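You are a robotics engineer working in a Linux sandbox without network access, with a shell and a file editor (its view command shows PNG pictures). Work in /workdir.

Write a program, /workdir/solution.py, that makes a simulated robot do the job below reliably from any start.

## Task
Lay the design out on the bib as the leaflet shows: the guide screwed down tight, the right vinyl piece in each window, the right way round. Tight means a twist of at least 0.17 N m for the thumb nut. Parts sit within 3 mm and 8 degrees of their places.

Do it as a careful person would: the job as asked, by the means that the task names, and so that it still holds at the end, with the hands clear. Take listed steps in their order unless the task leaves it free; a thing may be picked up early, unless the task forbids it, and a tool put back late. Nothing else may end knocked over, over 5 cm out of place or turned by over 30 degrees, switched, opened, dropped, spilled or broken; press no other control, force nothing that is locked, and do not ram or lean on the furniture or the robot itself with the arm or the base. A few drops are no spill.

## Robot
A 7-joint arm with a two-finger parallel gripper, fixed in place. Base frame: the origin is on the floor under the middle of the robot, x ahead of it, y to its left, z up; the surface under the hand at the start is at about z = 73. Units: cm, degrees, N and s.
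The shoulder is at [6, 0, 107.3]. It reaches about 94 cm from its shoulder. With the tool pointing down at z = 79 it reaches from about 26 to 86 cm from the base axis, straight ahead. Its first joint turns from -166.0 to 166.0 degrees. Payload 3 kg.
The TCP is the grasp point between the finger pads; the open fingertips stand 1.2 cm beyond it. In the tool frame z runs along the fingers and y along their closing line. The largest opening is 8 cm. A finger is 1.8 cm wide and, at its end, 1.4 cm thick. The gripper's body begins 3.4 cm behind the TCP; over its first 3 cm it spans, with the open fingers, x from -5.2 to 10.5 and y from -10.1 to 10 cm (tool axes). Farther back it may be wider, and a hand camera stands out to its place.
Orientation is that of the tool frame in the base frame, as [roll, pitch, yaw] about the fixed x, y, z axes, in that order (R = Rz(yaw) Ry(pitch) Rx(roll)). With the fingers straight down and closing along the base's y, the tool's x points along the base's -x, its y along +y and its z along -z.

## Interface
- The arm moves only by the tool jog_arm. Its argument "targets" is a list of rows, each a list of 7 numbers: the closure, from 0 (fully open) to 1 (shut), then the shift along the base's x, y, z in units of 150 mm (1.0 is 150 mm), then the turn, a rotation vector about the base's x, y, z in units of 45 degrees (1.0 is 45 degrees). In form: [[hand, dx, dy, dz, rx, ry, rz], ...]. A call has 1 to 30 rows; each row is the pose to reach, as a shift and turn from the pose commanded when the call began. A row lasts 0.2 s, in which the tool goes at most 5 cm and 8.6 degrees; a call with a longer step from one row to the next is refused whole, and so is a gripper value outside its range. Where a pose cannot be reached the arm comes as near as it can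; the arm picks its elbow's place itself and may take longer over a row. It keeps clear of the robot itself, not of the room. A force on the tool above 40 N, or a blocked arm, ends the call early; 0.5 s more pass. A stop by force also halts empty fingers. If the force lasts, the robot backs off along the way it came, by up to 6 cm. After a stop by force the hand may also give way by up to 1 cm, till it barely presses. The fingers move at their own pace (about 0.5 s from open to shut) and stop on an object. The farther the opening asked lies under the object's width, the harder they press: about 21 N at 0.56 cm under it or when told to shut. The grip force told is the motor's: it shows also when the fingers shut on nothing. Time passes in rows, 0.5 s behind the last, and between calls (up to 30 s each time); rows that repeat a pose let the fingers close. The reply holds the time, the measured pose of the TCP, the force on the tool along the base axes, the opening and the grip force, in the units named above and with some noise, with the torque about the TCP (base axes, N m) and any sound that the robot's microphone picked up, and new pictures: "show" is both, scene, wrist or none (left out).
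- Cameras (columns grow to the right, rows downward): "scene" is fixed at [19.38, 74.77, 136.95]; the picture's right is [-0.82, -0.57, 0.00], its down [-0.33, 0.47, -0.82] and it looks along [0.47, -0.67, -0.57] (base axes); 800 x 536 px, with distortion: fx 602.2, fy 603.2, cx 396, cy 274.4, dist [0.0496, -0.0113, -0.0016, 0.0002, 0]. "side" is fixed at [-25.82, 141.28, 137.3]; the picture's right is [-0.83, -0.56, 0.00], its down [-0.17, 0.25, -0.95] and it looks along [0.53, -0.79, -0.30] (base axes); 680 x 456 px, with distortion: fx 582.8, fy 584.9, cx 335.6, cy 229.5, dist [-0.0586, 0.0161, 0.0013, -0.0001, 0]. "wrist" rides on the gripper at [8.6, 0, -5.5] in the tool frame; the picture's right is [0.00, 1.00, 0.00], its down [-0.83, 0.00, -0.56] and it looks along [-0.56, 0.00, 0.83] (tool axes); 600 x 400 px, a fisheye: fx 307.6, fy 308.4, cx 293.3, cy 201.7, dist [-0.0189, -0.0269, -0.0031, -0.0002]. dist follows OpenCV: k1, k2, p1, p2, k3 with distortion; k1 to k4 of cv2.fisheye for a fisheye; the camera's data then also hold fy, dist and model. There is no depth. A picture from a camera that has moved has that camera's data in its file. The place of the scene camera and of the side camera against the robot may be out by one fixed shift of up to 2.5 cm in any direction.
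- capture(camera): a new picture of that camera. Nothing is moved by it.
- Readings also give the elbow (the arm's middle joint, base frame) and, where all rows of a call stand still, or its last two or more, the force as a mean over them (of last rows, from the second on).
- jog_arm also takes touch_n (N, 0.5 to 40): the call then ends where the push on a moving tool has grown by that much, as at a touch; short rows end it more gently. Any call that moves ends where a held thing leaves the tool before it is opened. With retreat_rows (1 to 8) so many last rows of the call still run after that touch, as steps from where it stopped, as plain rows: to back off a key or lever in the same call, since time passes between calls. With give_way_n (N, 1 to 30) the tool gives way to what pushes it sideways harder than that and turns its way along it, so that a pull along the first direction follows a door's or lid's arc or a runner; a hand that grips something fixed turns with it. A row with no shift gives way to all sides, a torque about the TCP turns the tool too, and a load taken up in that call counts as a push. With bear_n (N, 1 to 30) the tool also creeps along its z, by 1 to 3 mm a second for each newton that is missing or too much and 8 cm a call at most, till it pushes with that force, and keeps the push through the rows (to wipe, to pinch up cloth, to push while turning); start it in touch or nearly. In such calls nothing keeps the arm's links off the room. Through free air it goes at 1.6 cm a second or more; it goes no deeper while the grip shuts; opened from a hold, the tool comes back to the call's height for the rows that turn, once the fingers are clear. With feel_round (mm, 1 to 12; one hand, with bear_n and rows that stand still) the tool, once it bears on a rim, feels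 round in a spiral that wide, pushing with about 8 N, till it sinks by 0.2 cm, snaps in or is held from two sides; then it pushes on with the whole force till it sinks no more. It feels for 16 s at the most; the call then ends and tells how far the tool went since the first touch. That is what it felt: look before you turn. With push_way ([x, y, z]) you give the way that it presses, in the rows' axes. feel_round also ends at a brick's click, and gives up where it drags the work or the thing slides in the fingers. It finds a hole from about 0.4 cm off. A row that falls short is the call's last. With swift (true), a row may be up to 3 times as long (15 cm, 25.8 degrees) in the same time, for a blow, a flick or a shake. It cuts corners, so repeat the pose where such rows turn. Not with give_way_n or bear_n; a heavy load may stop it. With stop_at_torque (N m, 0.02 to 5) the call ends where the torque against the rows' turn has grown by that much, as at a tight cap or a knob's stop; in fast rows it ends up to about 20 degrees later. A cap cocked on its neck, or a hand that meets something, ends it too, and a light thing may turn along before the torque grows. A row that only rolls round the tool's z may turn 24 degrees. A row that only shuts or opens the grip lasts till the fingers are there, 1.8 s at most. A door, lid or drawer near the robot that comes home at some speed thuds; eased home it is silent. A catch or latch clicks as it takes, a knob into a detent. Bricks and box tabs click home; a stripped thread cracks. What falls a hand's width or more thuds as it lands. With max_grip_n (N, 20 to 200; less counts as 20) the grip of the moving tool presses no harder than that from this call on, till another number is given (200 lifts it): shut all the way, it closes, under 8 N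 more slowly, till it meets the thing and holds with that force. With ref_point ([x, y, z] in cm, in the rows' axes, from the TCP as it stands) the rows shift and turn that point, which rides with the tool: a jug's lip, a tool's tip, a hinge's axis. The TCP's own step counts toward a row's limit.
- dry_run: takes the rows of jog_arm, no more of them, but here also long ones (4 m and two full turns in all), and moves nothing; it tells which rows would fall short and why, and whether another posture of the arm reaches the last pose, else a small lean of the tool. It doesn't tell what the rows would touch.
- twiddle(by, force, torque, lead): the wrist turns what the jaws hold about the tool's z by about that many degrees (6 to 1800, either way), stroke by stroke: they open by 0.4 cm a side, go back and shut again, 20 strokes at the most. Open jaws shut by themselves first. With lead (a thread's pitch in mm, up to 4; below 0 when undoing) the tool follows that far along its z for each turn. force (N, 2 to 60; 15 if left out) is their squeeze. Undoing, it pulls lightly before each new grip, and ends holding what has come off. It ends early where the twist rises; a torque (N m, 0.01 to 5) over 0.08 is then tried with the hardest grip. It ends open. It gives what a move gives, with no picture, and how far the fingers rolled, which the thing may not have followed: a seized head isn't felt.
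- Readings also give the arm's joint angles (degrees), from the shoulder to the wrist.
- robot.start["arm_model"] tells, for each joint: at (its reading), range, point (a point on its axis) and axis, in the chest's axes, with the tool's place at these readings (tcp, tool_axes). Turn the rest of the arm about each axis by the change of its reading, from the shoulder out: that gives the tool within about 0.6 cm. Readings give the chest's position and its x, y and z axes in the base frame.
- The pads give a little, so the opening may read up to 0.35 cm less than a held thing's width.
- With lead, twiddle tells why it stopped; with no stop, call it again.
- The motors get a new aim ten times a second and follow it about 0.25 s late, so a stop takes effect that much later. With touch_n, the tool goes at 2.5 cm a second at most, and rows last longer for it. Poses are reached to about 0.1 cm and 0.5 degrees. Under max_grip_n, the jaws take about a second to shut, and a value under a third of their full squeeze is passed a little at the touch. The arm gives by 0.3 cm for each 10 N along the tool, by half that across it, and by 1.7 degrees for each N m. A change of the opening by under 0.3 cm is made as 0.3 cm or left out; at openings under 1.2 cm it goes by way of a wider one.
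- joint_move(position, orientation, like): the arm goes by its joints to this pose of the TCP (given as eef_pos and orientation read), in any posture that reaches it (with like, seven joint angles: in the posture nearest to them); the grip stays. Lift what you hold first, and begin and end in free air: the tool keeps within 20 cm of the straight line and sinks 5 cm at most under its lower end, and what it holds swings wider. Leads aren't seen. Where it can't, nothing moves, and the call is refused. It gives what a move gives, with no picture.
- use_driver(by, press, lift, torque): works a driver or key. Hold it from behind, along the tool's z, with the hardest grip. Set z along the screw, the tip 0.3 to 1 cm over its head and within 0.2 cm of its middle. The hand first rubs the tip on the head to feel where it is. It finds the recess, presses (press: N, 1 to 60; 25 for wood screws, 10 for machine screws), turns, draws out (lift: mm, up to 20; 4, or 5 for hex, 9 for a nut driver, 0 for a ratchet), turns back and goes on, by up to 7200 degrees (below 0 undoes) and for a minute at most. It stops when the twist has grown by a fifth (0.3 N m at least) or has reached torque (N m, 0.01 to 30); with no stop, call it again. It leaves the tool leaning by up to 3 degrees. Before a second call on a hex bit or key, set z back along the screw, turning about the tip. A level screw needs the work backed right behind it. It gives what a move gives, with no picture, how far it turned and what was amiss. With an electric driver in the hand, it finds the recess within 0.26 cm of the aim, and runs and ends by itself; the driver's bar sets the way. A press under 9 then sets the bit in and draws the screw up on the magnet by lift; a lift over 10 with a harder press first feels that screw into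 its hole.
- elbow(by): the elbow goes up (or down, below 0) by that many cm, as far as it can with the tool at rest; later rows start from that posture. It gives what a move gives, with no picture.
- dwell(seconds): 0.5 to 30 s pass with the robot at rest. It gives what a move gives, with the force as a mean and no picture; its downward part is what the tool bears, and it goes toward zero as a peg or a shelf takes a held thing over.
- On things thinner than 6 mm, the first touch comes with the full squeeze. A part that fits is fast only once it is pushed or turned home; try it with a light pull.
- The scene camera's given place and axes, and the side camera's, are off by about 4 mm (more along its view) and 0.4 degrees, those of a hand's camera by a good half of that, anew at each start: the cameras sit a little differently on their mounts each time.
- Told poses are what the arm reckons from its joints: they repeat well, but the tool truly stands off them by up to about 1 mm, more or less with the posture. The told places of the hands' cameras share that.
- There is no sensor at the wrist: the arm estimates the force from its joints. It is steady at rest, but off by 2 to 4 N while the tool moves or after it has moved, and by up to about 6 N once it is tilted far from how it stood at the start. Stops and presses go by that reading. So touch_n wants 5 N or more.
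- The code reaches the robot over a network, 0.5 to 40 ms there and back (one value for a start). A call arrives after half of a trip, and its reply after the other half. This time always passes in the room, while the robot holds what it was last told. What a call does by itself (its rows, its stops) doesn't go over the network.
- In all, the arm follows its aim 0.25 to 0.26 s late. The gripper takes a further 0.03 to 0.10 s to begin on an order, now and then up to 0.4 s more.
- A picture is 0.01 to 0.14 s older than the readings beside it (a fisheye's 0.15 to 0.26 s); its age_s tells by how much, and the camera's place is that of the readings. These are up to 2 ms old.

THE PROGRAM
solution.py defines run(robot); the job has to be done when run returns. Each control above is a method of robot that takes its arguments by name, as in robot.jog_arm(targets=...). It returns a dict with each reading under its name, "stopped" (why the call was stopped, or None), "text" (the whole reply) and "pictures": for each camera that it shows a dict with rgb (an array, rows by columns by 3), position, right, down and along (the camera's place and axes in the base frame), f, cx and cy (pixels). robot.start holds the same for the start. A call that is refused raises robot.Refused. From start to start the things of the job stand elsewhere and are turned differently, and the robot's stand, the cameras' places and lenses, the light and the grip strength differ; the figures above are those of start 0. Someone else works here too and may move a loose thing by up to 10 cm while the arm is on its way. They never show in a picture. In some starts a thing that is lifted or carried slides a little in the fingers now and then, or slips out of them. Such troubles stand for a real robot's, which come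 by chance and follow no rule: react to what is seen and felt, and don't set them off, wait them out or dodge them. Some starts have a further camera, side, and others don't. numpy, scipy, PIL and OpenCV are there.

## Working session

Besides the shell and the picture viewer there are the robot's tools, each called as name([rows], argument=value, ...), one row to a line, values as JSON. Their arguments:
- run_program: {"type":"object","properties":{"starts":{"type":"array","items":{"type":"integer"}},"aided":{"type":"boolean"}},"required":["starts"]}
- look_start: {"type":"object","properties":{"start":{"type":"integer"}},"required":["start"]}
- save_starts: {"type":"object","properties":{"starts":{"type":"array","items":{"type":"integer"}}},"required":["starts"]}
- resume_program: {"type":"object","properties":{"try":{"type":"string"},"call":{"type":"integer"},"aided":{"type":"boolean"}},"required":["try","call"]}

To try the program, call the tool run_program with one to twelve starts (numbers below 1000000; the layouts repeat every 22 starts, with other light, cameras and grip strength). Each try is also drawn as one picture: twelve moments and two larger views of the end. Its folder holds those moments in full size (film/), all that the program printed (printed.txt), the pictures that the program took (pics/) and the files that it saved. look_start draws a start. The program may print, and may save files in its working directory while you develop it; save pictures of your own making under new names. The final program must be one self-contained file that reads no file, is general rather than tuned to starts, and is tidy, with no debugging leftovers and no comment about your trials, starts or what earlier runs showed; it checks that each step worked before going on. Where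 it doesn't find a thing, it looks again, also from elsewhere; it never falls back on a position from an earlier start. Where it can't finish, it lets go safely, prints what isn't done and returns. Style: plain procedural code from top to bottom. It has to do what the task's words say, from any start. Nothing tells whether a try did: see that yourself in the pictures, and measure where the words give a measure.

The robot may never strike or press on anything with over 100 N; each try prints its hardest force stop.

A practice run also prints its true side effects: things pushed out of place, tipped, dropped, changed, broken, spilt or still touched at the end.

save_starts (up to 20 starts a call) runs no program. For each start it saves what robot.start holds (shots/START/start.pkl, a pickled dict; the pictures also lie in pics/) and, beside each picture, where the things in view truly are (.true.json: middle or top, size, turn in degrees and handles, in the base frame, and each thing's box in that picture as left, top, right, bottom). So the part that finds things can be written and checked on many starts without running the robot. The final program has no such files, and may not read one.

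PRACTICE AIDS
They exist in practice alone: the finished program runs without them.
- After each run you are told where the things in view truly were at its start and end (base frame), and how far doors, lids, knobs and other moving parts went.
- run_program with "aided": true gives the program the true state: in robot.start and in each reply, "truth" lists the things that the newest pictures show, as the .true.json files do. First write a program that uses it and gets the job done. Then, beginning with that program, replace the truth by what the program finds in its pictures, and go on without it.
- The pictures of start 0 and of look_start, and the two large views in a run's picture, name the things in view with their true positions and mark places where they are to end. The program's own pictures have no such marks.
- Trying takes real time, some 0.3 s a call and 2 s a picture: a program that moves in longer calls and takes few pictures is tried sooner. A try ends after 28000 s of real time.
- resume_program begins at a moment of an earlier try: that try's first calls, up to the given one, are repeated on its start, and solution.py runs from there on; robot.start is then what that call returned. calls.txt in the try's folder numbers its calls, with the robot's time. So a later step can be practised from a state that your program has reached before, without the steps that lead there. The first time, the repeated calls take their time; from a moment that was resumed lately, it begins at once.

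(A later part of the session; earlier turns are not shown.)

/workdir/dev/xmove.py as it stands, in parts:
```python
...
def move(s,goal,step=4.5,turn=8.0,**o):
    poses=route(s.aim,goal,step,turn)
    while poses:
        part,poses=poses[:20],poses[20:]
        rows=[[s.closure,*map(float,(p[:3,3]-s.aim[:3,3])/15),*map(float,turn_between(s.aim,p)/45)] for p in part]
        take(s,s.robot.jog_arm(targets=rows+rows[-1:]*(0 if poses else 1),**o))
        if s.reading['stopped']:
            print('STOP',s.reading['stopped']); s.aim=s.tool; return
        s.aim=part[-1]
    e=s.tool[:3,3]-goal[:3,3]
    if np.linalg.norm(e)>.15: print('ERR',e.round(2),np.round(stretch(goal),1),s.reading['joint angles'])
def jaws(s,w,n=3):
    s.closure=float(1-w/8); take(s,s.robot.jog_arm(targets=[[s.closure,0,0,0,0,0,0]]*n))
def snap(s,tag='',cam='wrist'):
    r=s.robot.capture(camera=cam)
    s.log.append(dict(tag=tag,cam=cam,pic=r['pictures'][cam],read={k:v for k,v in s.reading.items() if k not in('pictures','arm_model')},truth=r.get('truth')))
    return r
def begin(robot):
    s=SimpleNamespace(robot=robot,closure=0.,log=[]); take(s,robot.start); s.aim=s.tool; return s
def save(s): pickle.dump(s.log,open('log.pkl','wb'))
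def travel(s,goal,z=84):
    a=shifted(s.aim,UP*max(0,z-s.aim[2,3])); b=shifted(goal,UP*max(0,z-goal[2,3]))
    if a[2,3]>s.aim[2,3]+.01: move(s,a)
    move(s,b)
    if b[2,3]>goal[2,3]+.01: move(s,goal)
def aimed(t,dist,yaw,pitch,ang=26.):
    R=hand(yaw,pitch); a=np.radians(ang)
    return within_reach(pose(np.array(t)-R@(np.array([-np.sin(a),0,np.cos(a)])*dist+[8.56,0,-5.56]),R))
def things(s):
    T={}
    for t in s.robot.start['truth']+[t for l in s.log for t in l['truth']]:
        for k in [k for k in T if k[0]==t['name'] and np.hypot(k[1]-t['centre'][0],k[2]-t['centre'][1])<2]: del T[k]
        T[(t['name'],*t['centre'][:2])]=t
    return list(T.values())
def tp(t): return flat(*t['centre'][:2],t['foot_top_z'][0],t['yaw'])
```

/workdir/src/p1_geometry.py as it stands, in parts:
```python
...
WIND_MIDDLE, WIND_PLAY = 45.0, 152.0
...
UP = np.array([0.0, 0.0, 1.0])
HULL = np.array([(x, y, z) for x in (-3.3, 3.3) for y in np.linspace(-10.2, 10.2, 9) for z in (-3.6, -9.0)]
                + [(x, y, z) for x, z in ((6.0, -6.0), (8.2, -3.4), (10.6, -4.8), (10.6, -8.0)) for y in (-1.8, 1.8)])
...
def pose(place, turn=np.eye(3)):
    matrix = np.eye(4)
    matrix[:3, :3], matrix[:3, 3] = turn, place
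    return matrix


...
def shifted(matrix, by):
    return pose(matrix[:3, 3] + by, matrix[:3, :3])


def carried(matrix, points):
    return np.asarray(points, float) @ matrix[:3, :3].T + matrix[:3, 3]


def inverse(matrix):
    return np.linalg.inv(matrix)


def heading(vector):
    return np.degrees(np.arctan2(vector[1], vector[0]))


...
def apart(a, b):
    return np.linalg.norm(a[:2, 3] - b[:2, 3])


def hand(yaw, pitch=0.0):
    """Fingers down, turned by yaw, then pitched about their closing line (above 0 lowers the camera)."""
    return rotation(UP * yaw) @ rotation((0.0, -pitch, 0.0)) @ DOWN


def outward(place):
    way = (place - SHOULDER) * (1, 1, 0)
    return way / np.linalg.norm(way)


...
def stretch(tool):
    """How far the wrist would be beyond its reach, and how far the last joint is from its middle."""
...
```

View /workdir/dev/a.png

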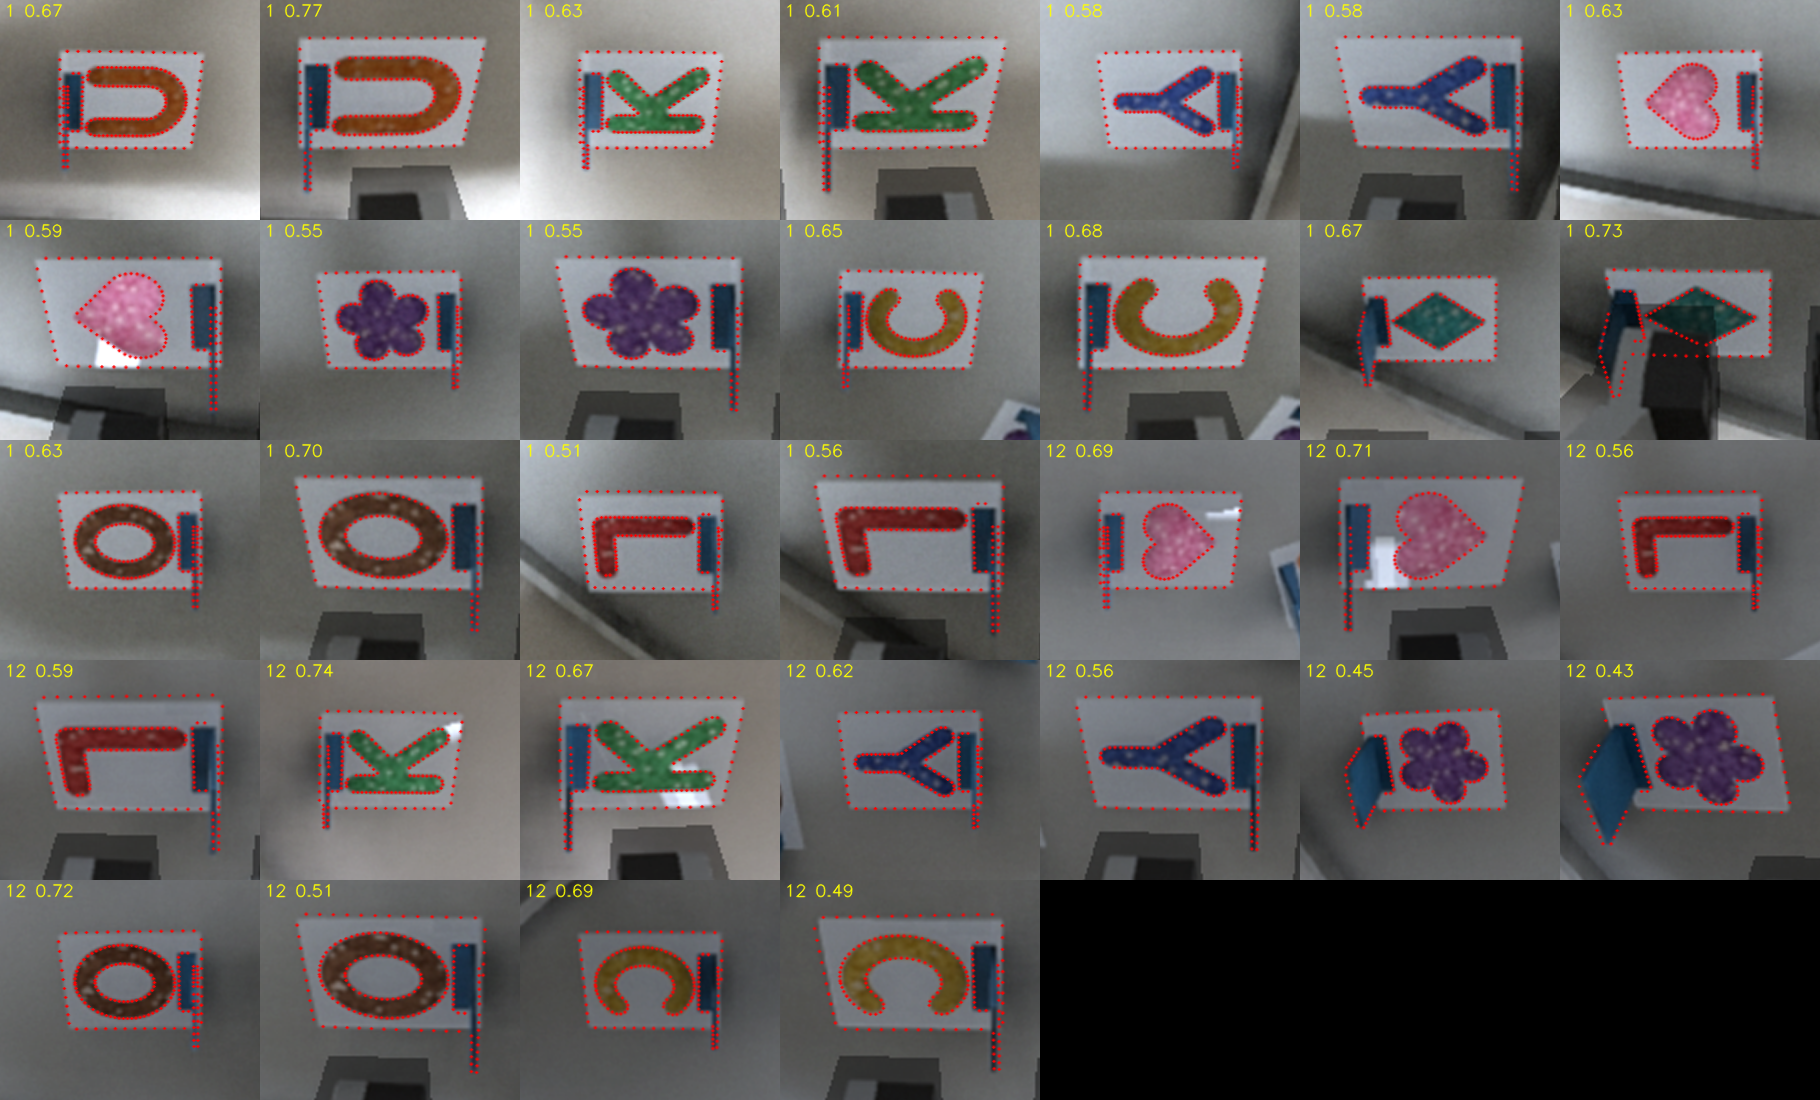

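```bash
cd /workdir; cat > dev/x10.py <<'E'
def clearance(s,tool):
    P=carried(tool,HULL)
    d=np.maximum((86.4+(P[:,2]-73)*.52-P[:,0])*.887,abs(P[:,1]-s.ly)-21)
    j=carried(inverse(s.J),P); fl=np.where((abs(j[:,0])<17)&(abs(j[:,1])<12),77.3,75.5)
    return min(d.min(),(P[:,2]-fl).min())
def ok(s,tool):
    a,b=stretch(tool); return a<=0 and b<WIND_PLAY and clearance(s,tool)>.4
def plan(s,P,kind,turns=None):
    at,h={'p':((0,1.74,0),.85),'n':((0,0,0),.35),'k':((0,6.8,.38),.15)}[kind]
    C=[]
    for side in (0,180):
        for d in turns or (range(-70,71,5) if kind=='p' else range(-90,90,10)):
            for pitch in range(-39,40,3):
                c=abs(pitch)*.5+(pitch/10)**2+(abs(d)+(d/10)**2 if kind=='p' else abs(d)*.3 if kind=='k' else 0)
                C.append((c,side,d,pitch))
    for c,side,d,pitch in sorted(C):
        R=hand(heading(P[:3,0])+side+d,pitch)
        T=pose(carried(P,at)+UP*(h+.9*abs(np.sin(np.radians(pitch))))-1.2*R[:,2],R)
        if ok(s,T): return T,d,pitch
def tell(s,r,t):
    c=min([u for u in r['truth'] if u['name']==t['name']] or [None],key=lambda u:u and np.hypot(u['centre'][0]-t['centre'][0],u['centre'][1]-t['centre'][1]))
    return c
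def brief(c): return c and (c['centre'],c['yaw'],c['tilt'])
def run(robot):
    s=begin(robot)
    Y=(-33,-5,23,50)
    for x,pitch,ys in ((42,-15,Y),(62,-10,Y[::-1])):
        for y in ys: move(s,pose((x,y,100),hand(0,pitch))); snap(s,'scan')
    T=things(s)
    G=tp([t for t in T if 'placement' in t['name']][0]); s.J=J=tp([t for t in T if 'pressing' in t['name']][0])
    s.ly=[t for t in T if 'star' in t['name']][0]['centre'][1]+32.5
    az=heading(outward(G[:3,3]))
    for wind,pitch,d in ((0,-18,23),(-90,0,16),(-60,18,18),(10,0,15),(80,-20,22),(110,15,18),(185,0,16),(185,-22,22)):
        move(s,aimed(G[:3,3]+UP*.4,d,az+wind,pitch)); snap(s,'guide')
    for yaw,pitch,d in ((90,-10,22),(0,-10,22)):
        move(s,aimed(J[:3,3]+UP*2.3,d,yaw,pitch)); snap(s,'jig')
    for t in sorted([t for t in things(s) if ('nut' in t['name'] or 'vinyl' in t['name'] or 'placement' in t['name']) and 'star' not in t['name'] and 'ring' not in t['name']],key=lambda t:-t['centre'][1]):
        kind='n' if 'nut' in t['name'] else 'k' if 'placement' in t['name'] else 'p'
        P=tp(t)
        pl=plan(s,P,kind,[70,-70,90] if kind=='k' and s.ly<0 else None)
        if not pl: print('no plan',t['name']); continue
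        g,d,pitch=pl
        tag=f"{t['name']}|{P[0,3]}|{P[1,3]}|{P[2,3]}|{t['yaw']}|{d}|{pitch}"
        w=4 if kind!='p' else 1.4+1.8*abs(np.sin(np.radians(d)))
        jaws(s,w)
        travel(s,shifted(g,UP*7),82); c=tell(s,snap(s,tag+'|hover'),t)
        if not c or apart(tp(c),P)>.3: print('moved',tag); continue
        move(s,shifted(g,UP*2.5),2); snap(s,tag+'|near')
        move(s,g,1,touch_n=8); snap(s,tag+'|down')
        jaws(s,0,5); a=tell(s,snap(s,tag+'|shut'),t); gw=s.reading['grip_width'],s.reading['mean force']
        move(s,shifted(g,UP*3),1); b=tell(s,snap(s,tag+'|up'),t)
        move(s,shifted(g,UP*.05),1,touch_n=8); jaws(s,w); move(s,shifted(g,UP*6),2); c=tell(s,snap(s,tag+'|after'),t)
        if d or pitch or kind=='k': print(tag[6:],gw,brief(a),brief(b),brief(c))
    move(s,shifted(s.aim,UP*8))
    save(s)
E
sed -i 's/rows\[-1:\]\*(0 if poses else 1)/rows[-1:]*(0 if poses else 4)/' dev/xmove.py
cat src/p1_geometry.py dev/xmove.py dev/x10.py > solution.py
```

```text
(no output)
```

run_program(starts=[9,10,12,18,20,23], aided=true)

```text
start 9: the program ran to its end; ended at 301 s after 214 calls; force stops 0; side effects: none; picture: runs/016_start9/film.png
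truly, at the start (base frame, cm): pressing jig middle [61.0, 3.1, 75.0], turned -171.0 degrees; vinyl letter middle [49.0, -28.3, 74.0], turned 62.0 degrees; vinyl letter middle [59.9, -19.3, 74.5], turned -160.0 degrees; vinyl heart motif middle [73.1, -25.2, 74.5], turned -11.0 degrees; vinyl letter middle [79.4, -31.3, 74.5], turned -5.0 degrees; vinyl letter middle [80.4, -23.7, 74.5], turned 180.0 degrees; vinyl diamond motif middle [65.8, -28.7, 74.5], turned -13.0 degrees; vinyl letter middle [72.9, -37.8, 74.5], turned 163.0 degrees; vinyl flower motif middle [82.1, -37.3, 74.5], turned -98.0 degrees; placement guide middle [72.9, 44.5, 75.0], turned 178.0 degrees; thumb nut middle [62.4, 22.3, 73.7], turned -173.0 degrees; thumb nut middle [79.4, 33.7, 74.2], turned -170.0 degrees; vinyl star motif middle [59.2, -28.0, 74.5], turned -98.0 degrees; vinyl ring motif middle [66.4, -35.2, 74.5], turned -85.0 degrees; transfer tray middle [70.0, -28.0, 73.6], turned -90.0 degrees
truly, at the end (base frame, cm): pressing jig middle [61.0, 3.1, 75.0], turned -171.0 degrees; vinyl letter middle [49.0, -28.3, 74.0], turned 62.0 degrees; vinyl letter middle [60.0, -19.3, 74.5], turned -160.0 degrees; vinyl heart motif middle [73.2, -25.2, 74.5], turned -11.0 degrees; vinyl letter middle [79.4, -31.3, 74.5], turned -5.0 degrees; vinyl letter middle [80.4, -23.6, 74.5], turned 180.0 degrees; vinyl diamond motif middle [65.8, -28.7, 74.5], turned -13.0 degrees; vinyl letter middle [72.5, -32.0, 74.5], turned 160.0 degrees; vinyl flower motif middle [82.3, -38.4, 74.5], turned -68.0 degrees; placement guide middle [73.0, 44.3, 75.0], turned 177.0 degrees; thumb nut middle [62.4, 22.3, 73.7], turned -173.0 degrees; thumb nut middle [79.3, 33.7, 74.2], turned -170.0 degrees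; vinyl ring motif middle [66.4, -35.2, 74.5], turned -85.0 degrees; transfer tray middle [70.0, -28.0, 73.6], turned -90.0 degrees; vinyl star motif middle [59.2, -28.0, 74.5], turned -98.0 degrees
ent guide|72.9|44.5|73.5|178.0|0|0 (1.76, [-0.6, -0.02, -0.73]) ([72.9, 44.4, 75.0], 178.0, 0) ([72.9, 44.4, 78.0], 178.0, 0) ([72.9, 44.4, 75.0], 178.0, 0)
nut|79.4|33.7|73.5|-170.0|-30|-6 (2.39, [0.93, 0.76, 1.62]) ([79.4, 33.8, 74.2], -170.0, 0) ([79.4, 33.7, 77.1], -170.0, 0) ([79.3, 33.7, 74.2], -170.0, 0)
nut|62.4|22.3|73.0|-173.0|-90|0 (2.41, [-1.33, -1.15, -1.0]) ([62.4, 22.3, 73.7], -173.0, 0) ([62.4, 22.3, 76.7], -173.0, 0) ([62.4, 22.3, 73.7], -173.0, 0)
flower motif|82.1|-37.3|73.5|-98.0|30|-36 (0.02, [-2.82, -0.02, -0.58]) ([82.3, -38.4, 74.5], -68.0, 0) ([82.3, -38.4, 77.5], -68.0, 0) ([82.3, -38.4, 74.5], -68.0, 0)

start 10: the program ran to its end; ended at 319 s after 217 calls; force stops 0; side effects: none; picture: runs/016_start10/film.png
truly, at the start (base frame, cm): pressing jig middle [68.1, 11.1, 75.0], turned -88.0 degrees; vinyl letter middle [50.1, -12.5, 74.0], turned 86.0 degrees; vinyl letter middle [40.4, -14.2, 74.0], turned -106.0 degrees; vinyl heart motif middle [72.8, -19.4, 74.5], turned 59.0 degrees; vinyl letter middle [66.4, -23.0, 74.5], turned -94.0 degrees; vinyl letter middle [78.4, -13.9, 74.5], turned 106.0 degrees; vinyl diamond motif middle [71.8, -28.4, 74.5], turned 178.0 degrees; vinyl letter middle [79.1, -29.8, 74.5], turned -82.0 degrees; vinyl flower motif middle [80.0, -19.3, 74.5], turned 169.0 degrees; placement guide middle [71.6, 46.7, 75.0], turned -8.0 degrees; thumb nut middle [59.1, 33.8, 74.2], turned 156.0 degrees; thumb nut middle [73.8, 34.8, 74.2], turned 88.0 degrees
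truly, at the end (base frame, cm): pressing jig middle [68.1, 11.1, 75.0], turned -88.0 degrees; vinyl letter middle [50.1, -12.5, 74.0], turned 86.0 degrees; vinyl letter middle [40.4, -14.2, 74.0], turned -106.0 degrees; vinyl heart motif middle [72.8, -19.4, 74.5], turned 59.0 degrees; vinyl letter middle [66.5, -23.0, 74.5], turned -94.0 degrees; vinyl letter middle [78.4, -13.9, 74.5], turned 106.0 degrees; vinyl diamond motif middle [71.8, -28.3, 74.5], turned 178.0 degrees; vinyl letter middle [79.1, -29.8, 74.5], turned -82.0 degrees; vinyl flower motif middle [80.0, -19.3, 74.5], turned 169.0 degrees; placement guide middle [71.6, 46.9, 75.0], turned -8.0 degrees; thumb nut middle [59.0, 33.8, 74.2], turned 156.0 degrees; thumb nut middle [73.9, 34.9, 74.2], turned 88.0 degrees; transfer tray middle [70.0, -23.0, 73.6], turned -90.0 degrees; vinyl ring motif middle [66.4, -30.2, 74.5], turned -85.0 degrees; vinyl star motif middle [59.2, -23.0, 74.5], turned -98.0 degrees; bib design leaflet middle [96.5, 9.5, 86.3], turned -90.0 degrees
ent guide|71.6|46.7|73.5|-8.0|20|-24 (2.08, [1.66, 0.25, 1.98]) ([71.5, 46.8, 75.0], -8.0, 0) ([71.6, 46.8, 78.0], -8.0, 0) ([71.6, 46.8, 75.0], -8.0, 0)
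STOP stopped in row 6: the force on the tool changed by as much as was asked; the commanded pose now lies on the row's line, as far along as the tool got
STOP stopped in row 6: the force on the tool changed by as much as was asked; the commanded pose now lies on the row's line, as far along as the tool got
nut|73.8|34.8|73.5|88.0|-90|0 (2.39, [2.37, -0.45, 0.58]) ([73.8, 34.8, 74.2], 88.0, 0) ([73.8, 34.8, 76.7], 88.0, 0) ([73.9, 34.9, 74.2], 88.0, 0)
STOP stopped in row 5: the force on the tool changed by as much as was asked; the commanded pose now lies on the row's line, as far along as the tool got
STOP stopped in row 5: the force on the tool changed by as much as was asked; the commanded pose now lies on the row's line, as far along as the tool got
nut|59.1|33.8|73.5|156.0|-90|0 (2.39, [2.08, -1.77, 0.42]) ([59.1, 33.8, 74.2], 156.0, 0) ([58.9, 33.8, 76.7], 156.0, 0) ([59.0, 33.8, 74.2], 156.0, 0)
letter|79.1|-29.8|73.5|-82.0|0|6 (0.04, [1.87, 0.92, 1.41]) ([79.1, -29.8, 74.5], -82.0, 0) ([79.1, -29.8, 77.4], -82.0, 0) ([79.1, -29.8, 74.5], -82.0, 0)

start 12: the program ran to its end; ended at 310 s after 214 calls; force stops 0; side effects: none; picture: runs/016_start12/film.png
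truly, at the start (base frame, cm): pressing jig middle [61.8, 0.2, 75.0], turned -172.0 degrees; vinyl letter middle [49.3, -33.4, 74.0], turned -114.0 degrees; vinyl letter middle [57.4, -26.4, 74.5], turned -73.0 degrees; vinyl heart motif middle [67.6, -26.8, 74.5], turned -95.0 degrees; vinyl letter middle [64.9, -35.2, 74.5], turned 4.0 degrees; vinyl letter middle [79.0, -31.7, 74.5], turned 46.0 degrees; vinyl diamond motif middle [80.4, -25.4, 74.5], turned 79.0 degrees; vinyl letter middle [72.7, -41.9, 74.5], turned 52.0 degrees; vinyl flower motif middle [80.6, -39.5, 74.5], turned -111.0 degrees; placement guide middle [70.0, 35.1, 75.0], turned -180.0 degrees; thumb nut middle [68.0, 23.5, 74.2], turned 117.0 degrees; thumb nut middle [81.4, 22.3, 74.2], turned 28.0 degrees; vinyl star motif middle [59.2, -33.0, 74.5], turned -98.0 degrees; transfer tray middle [70.0, -33.0, 73.6], turned -90.0 degrees
truly, at the end (base frame, cm): pressing jig middle [61.8, 0.2, 75.0], turned -172.0 degrees; vinyl letter middle [49.4, -33.4, 74.0], turned -114.0 degrees; vinyl letter middle [57.4, -26.4, 74.5], turned -73.0 degrees; vinyl heart motif middle [67.6, -26.8, 74.5], turned -95.0 degrees; vinyl letter middle [64.9, -35.2, 74.5], turned 4.0 degrees; vinyl letter middle [79.0, -31.7, 74.5], turned 46.0 degrees; vinyl diamond motif middle [80.4, -25.4, 74.5], turned 79.0 degrees; vinyl letter middle [72.7, -41.9, 74.5], turned 52.0 degrees; vinyl flower motif middle [80.5, -40.5, 74.5], turned -76.0 degrees; placement guide middle [70.0, 35.1, 75.0], turned 180.0 degrees; thumb nut middle [68.0, 23.5, 74.2], turned 117.0 degrees; thumb nut middle [81.4, 22.3, 74.2], turned 28.0 degrees; vinyl ring motif middle [66.4, -40.2, 74.5], turned -85.0 degrees; transfer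 tray middle [70.0, -33.0, 73.6], turned -90.0 degrees; vinyl star motif middle [59.2, -33.0, 74.5], turned -98.0 degrees
ent guide|70.0|35.1|73.5|-180.0|-70|0 (1.76, [-1.09, -1.23, 1.69]) ([70.0, 35.1, 75.1], 180.0, 0) ([70.0, 35.1, 78.0], 180.0, 0) ([70.0, 35.1, 75.0], 180.0, 0)
nut|68.0|23.5|73.5|117.0|-90|0 (2.4, [0.07, -0.49, 0.31]) ([68.0, 23.5, 74.2], 117.0, 0) ([68.0, 23.5, 77.1], 117.0, 0) ([68.0, 23.5, 74.2], 117.0, 0)
nut|81.4|22.3|73.5|28.0|-90|0 (2.4, [-1.32, -0.57, -0.41]) ([81.5, 22.3, 74.2], 28.0, 0) ([81.4, 22.3, 77.2], 28.0, 0) ([81.4, 22.3, 74.2], 28.0, 0)
flower motif|80.6|-39.5|73.5|-111.0|35|-39 (0.02, [-0.15, -1.73, 0.9]) ([80.5, -40.5, 74.5], -76.0, 1) ([80.5, -40.5, 77.5], -76.0, 1) ([80.5, -40.5, 74.5], -76.0, 0)

start 18: the program ran to its end; ended at 309 s after 214 calls; force stops 0; side effects: none; picture: runs/016_start18/film.png
truly, at the start (base frame, cm): pressing jig middle [59.4, -2.4, 75.0], turned -179.0 degrees; vinyl letter middle [59.7, -27.2, 74.5], turned 23.0 degrees; vinyl letter middle [48.9, -27.9, 74.0], turned 9.0 degrees; vinyl heart motif middle [69.8, -28.1, 74.5], turned 147.0 degrees; vinyl letter middle [83.4, -40.3, 74.5], turned -19.0 degrees; vinyl letter middle [80.1, -26.8, 74.5], turned 152.0 degrees; vinyl diamond motif middle [73.7, -36.1, 74.5], turned 30.0 degrees; vinyl letter middle [73.5, -42.6, 74.5], turned 0.0 degrees; vinyl flower motif middle [65.7, -34.5, 74.5], turned 114.0 degrees; placement guide middle [69.2, 35.5, 75.0], turned 178.0 degrees; thumb nut middle [58.0, 22.5, 74.2], turned 126.0 degrees; thumb nut middle [82.9, 23.7, 74.2], turned 126.0 degrees; vinyl star motif middle [59.2, -33.0, 74.5], turned -98.0 degrees; transfer tray middle [70.0, -33.0, 73.6], turned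 -90.0 degrees; vinyl ring motif middle [66.4, -40.2, 74.5], turned -85.0 degrees
truly, at the end (base frame, cm): pressing jig middle [59.4, -2.4, 75.0], turned -179.0 degrees; vinyl letter middle [59.7, -27.2, 74.5], turned 23.0 degrees; vinyl letter middle [48.9, -27.9, 74.0], turned 9.0 degrees; vinyl heart motif middle [69.8, -28.1, 74.5], turned 147.0 degrees; vinyl letter middle [83.5, -40.3, 74.5], turned -19.0 degrees; vinyl letter middle [80.8, -33.0, 74.5], turned 151.0 degrees; vinyl diamond motif middle [73.8, -36.1, 74.5], turned 30.0 degrees; vinyl letter middle [73.5, -42.6, 74.5], turned 0.0 degrees; vinyl flower motif middle [65.7, -34.5, 74.5], turned 114.0 degrees; placement guide middle [69.2, 35.5, 75.0], turned 178.0 degrees; thumb nut middle [58.0, 22.5, 74.2], turned 125.0 degrees; thumb nut middle [83.1, 23.7, 74.2], turned 126.0 degrees; vinyl ring motif middle [66.4, -40.2, 74.5], turned -85.0 degrees; transfer tray middle [70.0, -33.0, 73.6], turned -90.0 degrees; vinyl star motif middle [59.2, -33.0, 74.5], turned -98.0 degrees
ent guide|69.2|35.5|73.5|178.0|-70|0 (1.76, [0.59, -0.73, 0.28]) ([69.2, 35.5, 75.1], 178.0, 0) ([69.1, 35.5, 78.1], 178.0, 0) ([69.2, 35.5, 75.0], 178.0, 0)
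STOP stopped in row 6: the force on the tool changed by as much as was asked; the commanded pose now lies on the row's line, as far along as the tool got
ERR [ 0.13 -0.    0.36] [ -0.  133.8] [4.8, 82.8, 34.2, 36.4, -38.0, 64.2, -169.6]
nut|82.9|23.7|73.5|126.0|70|-3 (2.35, [-0.61, -1.23, 0.35]) ([83.0, 23.7, 74.2], 126.0, 0) ([83.0, 23.7, 76.8], 126.0, 0) ([83.1, 23.7, 74.2], 126.0, 0)
STOP stopped in row 6: the force on the tool changed by as much as was asked; the commanded pose now lies on the row's line, as far along as the tool got
STOP stopped in row 6: the force on the tool changed by as much as was asked; the commanded pose now lies on the row's line, as far along as the tool got
nut|58.0|22.5|73.5|126.0|-90|0 (2.39, [-0.38, -0.11, 2.16]) ([58.0, 22.5, 74.2], 126.0, 0) ([58.0, 22.4, 76.7], 125.0, 0) ([58.0, 22.5, 74.2], 125.0, 0)
letter|83.4|-40.3|73.5|-19.0|0|-27 (0.03, [1.25, -0.57, 1.61]) ([83.4, -40.3, 74.5], -19.0, 0) ([83.5, -40.3, 77.5], -19.0, 0) ([83.5, -40.3, 74.5], -19.0, 0)

start 20: the program ran to its end; ended at 307 s after 216 calls; force stops 0; side effects: none; picture: runs/016_start20/film.png
truly, at the start (base frame, cm): pressing jig middle [73.5, 0.6, 75.0], turned -89.0 degrees; vinyl letter middle [40.2, -25.7, 74.0], turned -60.0 degrees; vinyl letter middle [59.6, -27.6, 74.5], turned 175.0 degrees; vinyl heart motif middle [64.8, -26.8, 74.5], turned 178.0 degrees; vinyl letter middle [67.5, -33.3, 74.5], turned 113.0 degrees; vinyl letter middle [78.2, -22.5, 74.5], turned -87.0 degrees; vinyl diamond motif middle [74.6, -31.4, 74.5], turned 91.0 degrees; vinyl letter middle [77.9, -41.1, 74.5], turned -107.0 degrees; vinyl flower motif middle [83.6, -31.4, 74.5], turned -167.0 degrees; placement guide middle [69.0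, 36.6, 75.0], turned -179.0 degrees; thumb nut middle [67.1, 24.5, 74.2], turned -121.0 degrees; thumb nut middle [78.2, 23.8, 74.2], turned 17.0 degrees; guide tray middle [69.0, 33.5, 73.6], turned -89.0 degrees
truly, at the end (base frame, cm): pressing jig middle [73.5, 0.6, 75.0], turned -89.0 degrees; vinyl letter middle [40.2, -25.7, 74.0], turned -60.0 degrees; vinyl letter middle [59.6, -27.6, 74.5], turned 175.0 degrees; vinyl heart motif middle [64.8, -26.8, 74.5], turned 178.0 degrees; vinyl letter middle [67.5, -33.3, 74.5], turned 113.0 degrees; vinyl letter middle [78.2, -22.8, 74.5], turned -77.0 degrees; vinyl diamond motif middle [74.7, -31.4, 74.5], turned 91.0 degrees; vinyl letter middle [77.8, -41.7, 74.5], turned -82.0 degrees; vinyl flower motif middle [83.6, -31.5, 74.5], turned -167.0 degrees; placement guide middle [71.5, 35.0, 75.0], turned -179.0 degrees; thumb nut middle [67.1, 24.5, 74.2], turned -121.0 degrees; thumb nut middle [78.3, 23.8, 74.2], turned 17.0 degrees; vinyl ring motif middle [66.4, -40.2, 74.5], turned -85.0 degrees; transfer tray middle [70.0, -33.0, 73.6], turned -90.0 degrees; vinyl star motif middle [59.2, -33.0, 74.5], turned -98.0 degrees; bib design leaflet middle [96.5, -0.5, 86.3], turned -90.0 degrees
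moved placement guide|69.0|36.6|73.5|-179.0|-70|0
ent guide|71.5|34.9|73.5|-179.0|-70|0 (1.79, [-0.86, -1.05, 1.93]) ([71.5, 34.9, 75.1], -179.0, 0) ([71.5, 35.0, 78.0], -179.0, 0) ([71.5, 35.0, 75.0], -179.0, 0)
nut|67.1|24.5|73.5|-121.0|-90|0 (2.41, [0.58, -0.77, 1.99]) ([67.1, 24.6, 74.2], -121.0, 0) ([67.1, 24.5, 77.2], -121.0, 0) ([67.1, 24.5, 74.2], -121.0, 0)
nut|78.2|23.8|73.5|17.0|-90|0 (2.41, [-1.1, -0.09, 2.41]) ([78.3, 23.8, 74.2], 17.0, 0) ([78.3, 23.8, 77.2], 17.0, 0) ([78.3, 23.8, 74.2], 17.0, 0)
letter|78.2|-22.5|73.5|-87.0|10|0 (0.06, [-1.79, -2.21, 1.64]) ([78.2, -22.7, 74.5], -77.0, 0) ([78.2, -22.7, 77.5], -77.0, 0) ([78.2, -22.8, 74.5], -77.0, 0)
flower motif|83.6|-31.4|73.5|-167.0|0|21 (0.04, [-1.55, -1.54, 1.38]) ([83.6, -31.5, 74.5], -167.0, 0) ([83.6, -31.5, 77.4], -167.0, 1) ([83.6, -31.5, 74.5], -167.0, 0)
letter|77.9|-41.1|73.5|-107.0|25|-30 (0.06, [-1.56, 0.07, 1.61]) ([77.8, -41.7, 74.5], -82.0, 0) ([77.8, -41.6, 77.5], -82.0, 0) ([77.8, -41.7, 74.5], -82.0, 0)

start 23: the program ran to its end; ended at 311 s after 214 calls; force stops 0; side effects: none; picture: runs/016_start23/film.png
truly, at the start (base frame, cm): pressing jig middle [70.9, 9.8, 75.0], turned -87.0 degrees; vinyl letter middle [42.1, -11.8, 74.0], turned -77.0 degrees; vinyl letter middle [49.7, -10.4, 74.0], turned -177.0 degrees; vinyl heart motif middle [67.4, -13.6, 74.5], turned 103.0 degrees; vinyl letter middle [75.7, -13.4, 74.5], turned 13.0 degrees; vinyl letter middle [75.2, -33.1, 74.5], turned -45.0 degrees; vinyl diamond motif middle [83.2, -29.7, 74.5], turned -148.0 degrees; vinyl letter middle [72.0, -21.5, 74.5], turned 155.0 degrees; vinyl flower motif middle [78.2, -19.9, 74.5], turned 47.0 degrees; placement guide middle [69.7, 46.4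, 75.0], turned 178.0 degrees; thumb nut middle [61.0, 32.8, 74.2], turned 138.0 degrees; thumb nut middle [74.2, 33.9, 74.2], turned 88.0 degrees; vinyl star motif middle [59.2, -23.0, 74.5], turned -98.0 degrees; transfer tray middle [70.0, -23.0, 73.6], turned -90.0 degrees; vinyl ring motif middle [66.4, -30.2, 74.5], turned -85.0 degrees
truly, at the end (base frame, cm): pressing jig middle [70.9, 9.8, 75.0], turned -87.0 degrees; vinyl letter middle [42.0, -11.9, 74.0], turned -77.0 degrees; vinyl letter middle [49.6, -10.4, 74.0], turned -177.0 degrees; vinyl heart motif middle [67.3, -13.6, 74.5], turned 103.0 degrees; vinyl letter middle [75.6, -13.3, 74.5], turned 13.0 degrees; vinyl letter middle [75.2, -33.1, 74.5], turned -45.0 degrees; vinyl diamond motif middle [83.4, -29.5, 74.5], turned -158.0 degrees; vinyl letter middle [72.0, -21.5, 74.5], turned 155.0 degrees; vinyl flower motif middle [78.1, -19.9, 74.5], turned 47.0 degrees; placement guide middle [69.6, 46.3, 75.0], turned 178.0 degrees; thumb nut middle [61.0, 32.7, 74.2], turned 138.0 degrees; thumb nut middle [74.3, 33.9, 74.2], turned 88.0 degrees; vinyl ring motif middle [66.4, -30.2, 74.5], turned -85.0 degrees; transfer tray middle [70.0, -23.0, 73.6], turned -90.0 degrees; vinyl star motif middle [59.2, -23.0, 74.5], turned -98.0 degrees
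ent guide|69.7|46.4|73.5|178.0|0|0 (1.77, [0.44, 0.99, 0.82]) ([69.7, 46.2, 75.0], 178.0, 0) ([69.6, 46.3, 78.0], 178.0, 0) ([69.6, 46.3, 75.0], 178.0, 0)
STOP stopped in row 5: the force on the tool changed by as much as was asked; the commanded pose now lies on the row's line, as far along as the tool got
STOP stopped in row 6: the force on the tool changed by as much as was asked; the commanded pose now lies on the row's line, as far along as the tool got
nut|74.2|33.9|73.5|88.0|-90|0 (2.38, [2.14, 1.04, 0.62]) ([74.2, 33.9, 74.2], 88.0, 0) ([74.2, 33.9, 76.7], 88.0, 0) ([74.3, 33.9, 74.2], 88.0, 0)
STOP stopped in row 6: the force on the tool changed by as much as was asked; the commanded pose now lies on the row's line, as far along as the tool got
STOP stopped in row 6: the force on the tool changed by as much as was asked; the commanded pose now lies on the row's line, as far along as the tool got
nut|61.0|32.8|73.5|138.0|-90|0 (2.38, [1.86, 0.49, -0.23]) ([60.9, 32.8, 74.2], 138.0, 0) ([60.9, 32.8, 76.6], 138.0, 0) ([61.0, 32.7, 74.2], 138.0, 0)
diamond motif|83.2|-29.7|73.5|-148.0|-10|21 (0.03, [1.88, 0.85, -0.14]) ([83.4, -29.5, 74.5], -158.0, 0) ([83.4, -29.5, 77.5], -158.0, 0) ([83.4, -29.5, 74.5], -158.0, 0)
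```

```bash
cd /workdir; ls; ls src dev; cat src/p1_geometry.py
```

```text
dev
pics
runs
shots
solution.py
src
start0
dev:
a.png
b.png
ba1.py
c.png
cal0.py
data.py
f1.py
feas.py
feas2.py
geo.py
glyphs.pkl
jigortho.npy
leaf.py
leaf2.py
m0.png
m1.png
m2.png
m3.png
mont.py
mounts.pkl
o1.py
o2.py
o3.py
o4.py
poses.pkl
pt.pkl
show.py
t1.py
t2.py
t3.py
t4.py
t5.py
tab.py
vis.py
x1.py
x10.py
x2.py
x3.py
x4.py
x5.py
x6.py
x7.py
x8.py
x9.py
xlib.py
xmove.py

src:
p1_geometry.py
p2_things.py
p3_camera.py
"""Lays the vinyl design out on the bib: guide on the studs, nuts tight, eight pieces in their windows.

Units are cm and degrees. A pose is a 4 x 4 matrix in the base frame.
"""
from types import SimpleNamespace

import cv2
import numpy as np
from scipy.ndimage import gaussian_filter1d, map_coordinates
from scipy.spatial.transform import Rotation

# The robot, from its description.
DESK = 73.0
SHOULDER = np.array([6.0, 0.0, 107.3])
WRIST_BACK, WRIST_ASIDE, WRIST_REACH = 21.0, 8.8, 71.5
WIND_MIDDLE, WIND_PLAY = 45.0, 152.0
DOWN = np.diag([-1.0, 1.0, -1.0])
UP = np.array([0.0, 0.0, 1.0])
HULL = np.array([(x, y, z) for x in (-3.3, 3.3) for y in np.linspace(-10.2, 10.2, 9) for z in (-3.6, -9.0)]
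                + [(x, y, z) for x, z in ((6.0, -6.0), (8.2, -3.4), (10.6, -4.8), (10.6, -8.0)) for y in (-1.8, 1.8)])


class Trouble(Exception):
    """A step that did not work."""


# ---------------------------------------------------------------- poses

def pose(place, turn=np.eye(3)):
    matrix = np.eye(4)
    matrix[:3, :3], matrix[:3, 3] = turn, place
    return matrix


def rotation(vector):
    return Rotation.from_rotvec(vector, degrees=True).as_matrix()


def turn_between(a, b):
    """Rotation vector, in base axes, that takes pose a to pose b."""
    return Rotation.from_matrix(b[:3, :3] @ a[:3, :3].T).as_rotvec(degrees=True)


def flat(x, y, z, yaw=0.0):
    return pose((x, y, z), rotation(UP * yaw))


def shifted(matrix, by):
    return pose(matrix[:3, 3] + by, matrix[:3, :3])


def carried(matrix, points):
    return np.asarray(points, float) @ matrix[:3, :3].T + matrix[:3, 3]


def inverse(matrix):
    return np.linalg.inv(matrix)


def heading(vector):
    return np.degrees(np.arctan2(vector[1], vector[0]))


def wrapped(angle):
    return (angle + 180.0) % 360.0 - 180.0


def slope(matrix):
    return np.degrees(np.arccos(min(1.0, abs(matrix[2, 2]))))


def levelled(matrix):
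    return flat(*matrix[:3, 3], heading(matrix[:3, 0]))


def apart(a, b):
    return np.linalg.norm(a[:2, 3] - b[:2, 3])


def hand(yaw, pitch=0.0):
    """Fingers down, turned by yaw, then pitched about their closing line (above 0 lowers the camera)."""
    return rotation(UP * yaw) @ rotation((0.0, -pitch, 0.0)) @ DOWN


def outward(place):
    way = (place - SHOULDER) * (1, 1, 0)
    return way / np.linalg.norm(way)


def lean_and_yaw(tool):
    """The tool's lean (a rotation vector) and its yaw, counted the way that the last joint is wound."""
    axis = np.cross(-UP, tool[:3, 2])
    lean = axis / max(np.linalg.norm(axis), 1e-9) * slope(tool)
    middle = heading(outward(tool[:3, 3])) + WIND_MIDDLE
    return lean, middle + wrapped(heading(-rotation(-lean) @ tool[:3, 0]) - middle)


def stretch(tool):
    """How far the wrist would be beyond its reach, and how far the last joint is from its middle."""
    along = tool[:3, 2]
    flange = tool[:3, 3] - WRIST_BACK * along - SHOULDER
    aside = flange - (flange @ along) * along
    wind = np.degrees(np.arctan2(np.cross(aside, tool[:3, 0]) @ along, -aside @ tool[:3, 0]))
    return np.hypot(np.linalg.norm(aside) - WRIST_ASIDE, flange @ along) - WRIST_REACH, abs(wrapped(wind - WIND_MIDDLE))


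def within_reach(tool):
    """The pose, drawn toward the robot as far as is needed."""
    while stretch(tool)[0] > 0:
        tool = shifted(tool, -outward(tool[:3, 3]) * (stretch(tool)[0] + 0.05))
    return tool


def route(start, goal, step=4.5, turn=8.0):
    """Poses from start to goal that ease in and out and keep the last joint within its range."""
    (lean0, yaw0), (lean1, yaw1) = lean_and_yaw(start), lean_and_yaw(goal)
    way = goal[:3, 3] - start[:3, 3]
    angle = np.hypot(np.linalg.norm(lean1 - lean0), yaw1 - yaw0)
    count = int(np.ceil(max(np.linalg.norm(way) / step, angle / turn, 1e-6)))
    speeds = np.r_[0.3, 0.7, np.ones(count - 2), 0.7, 0.3] if count > 2 else np.ones(count)
    return [within_reach(pose(start[:3, 3] + way * part,
                              rotation(lean0 + (lean1 - lean0) * part) @ hand(yaw0 + (yaw1 - yaw0) * part)))
            for part in np.cumsum(speeds[:-1]) / speeds.sum()] + [goal]
```

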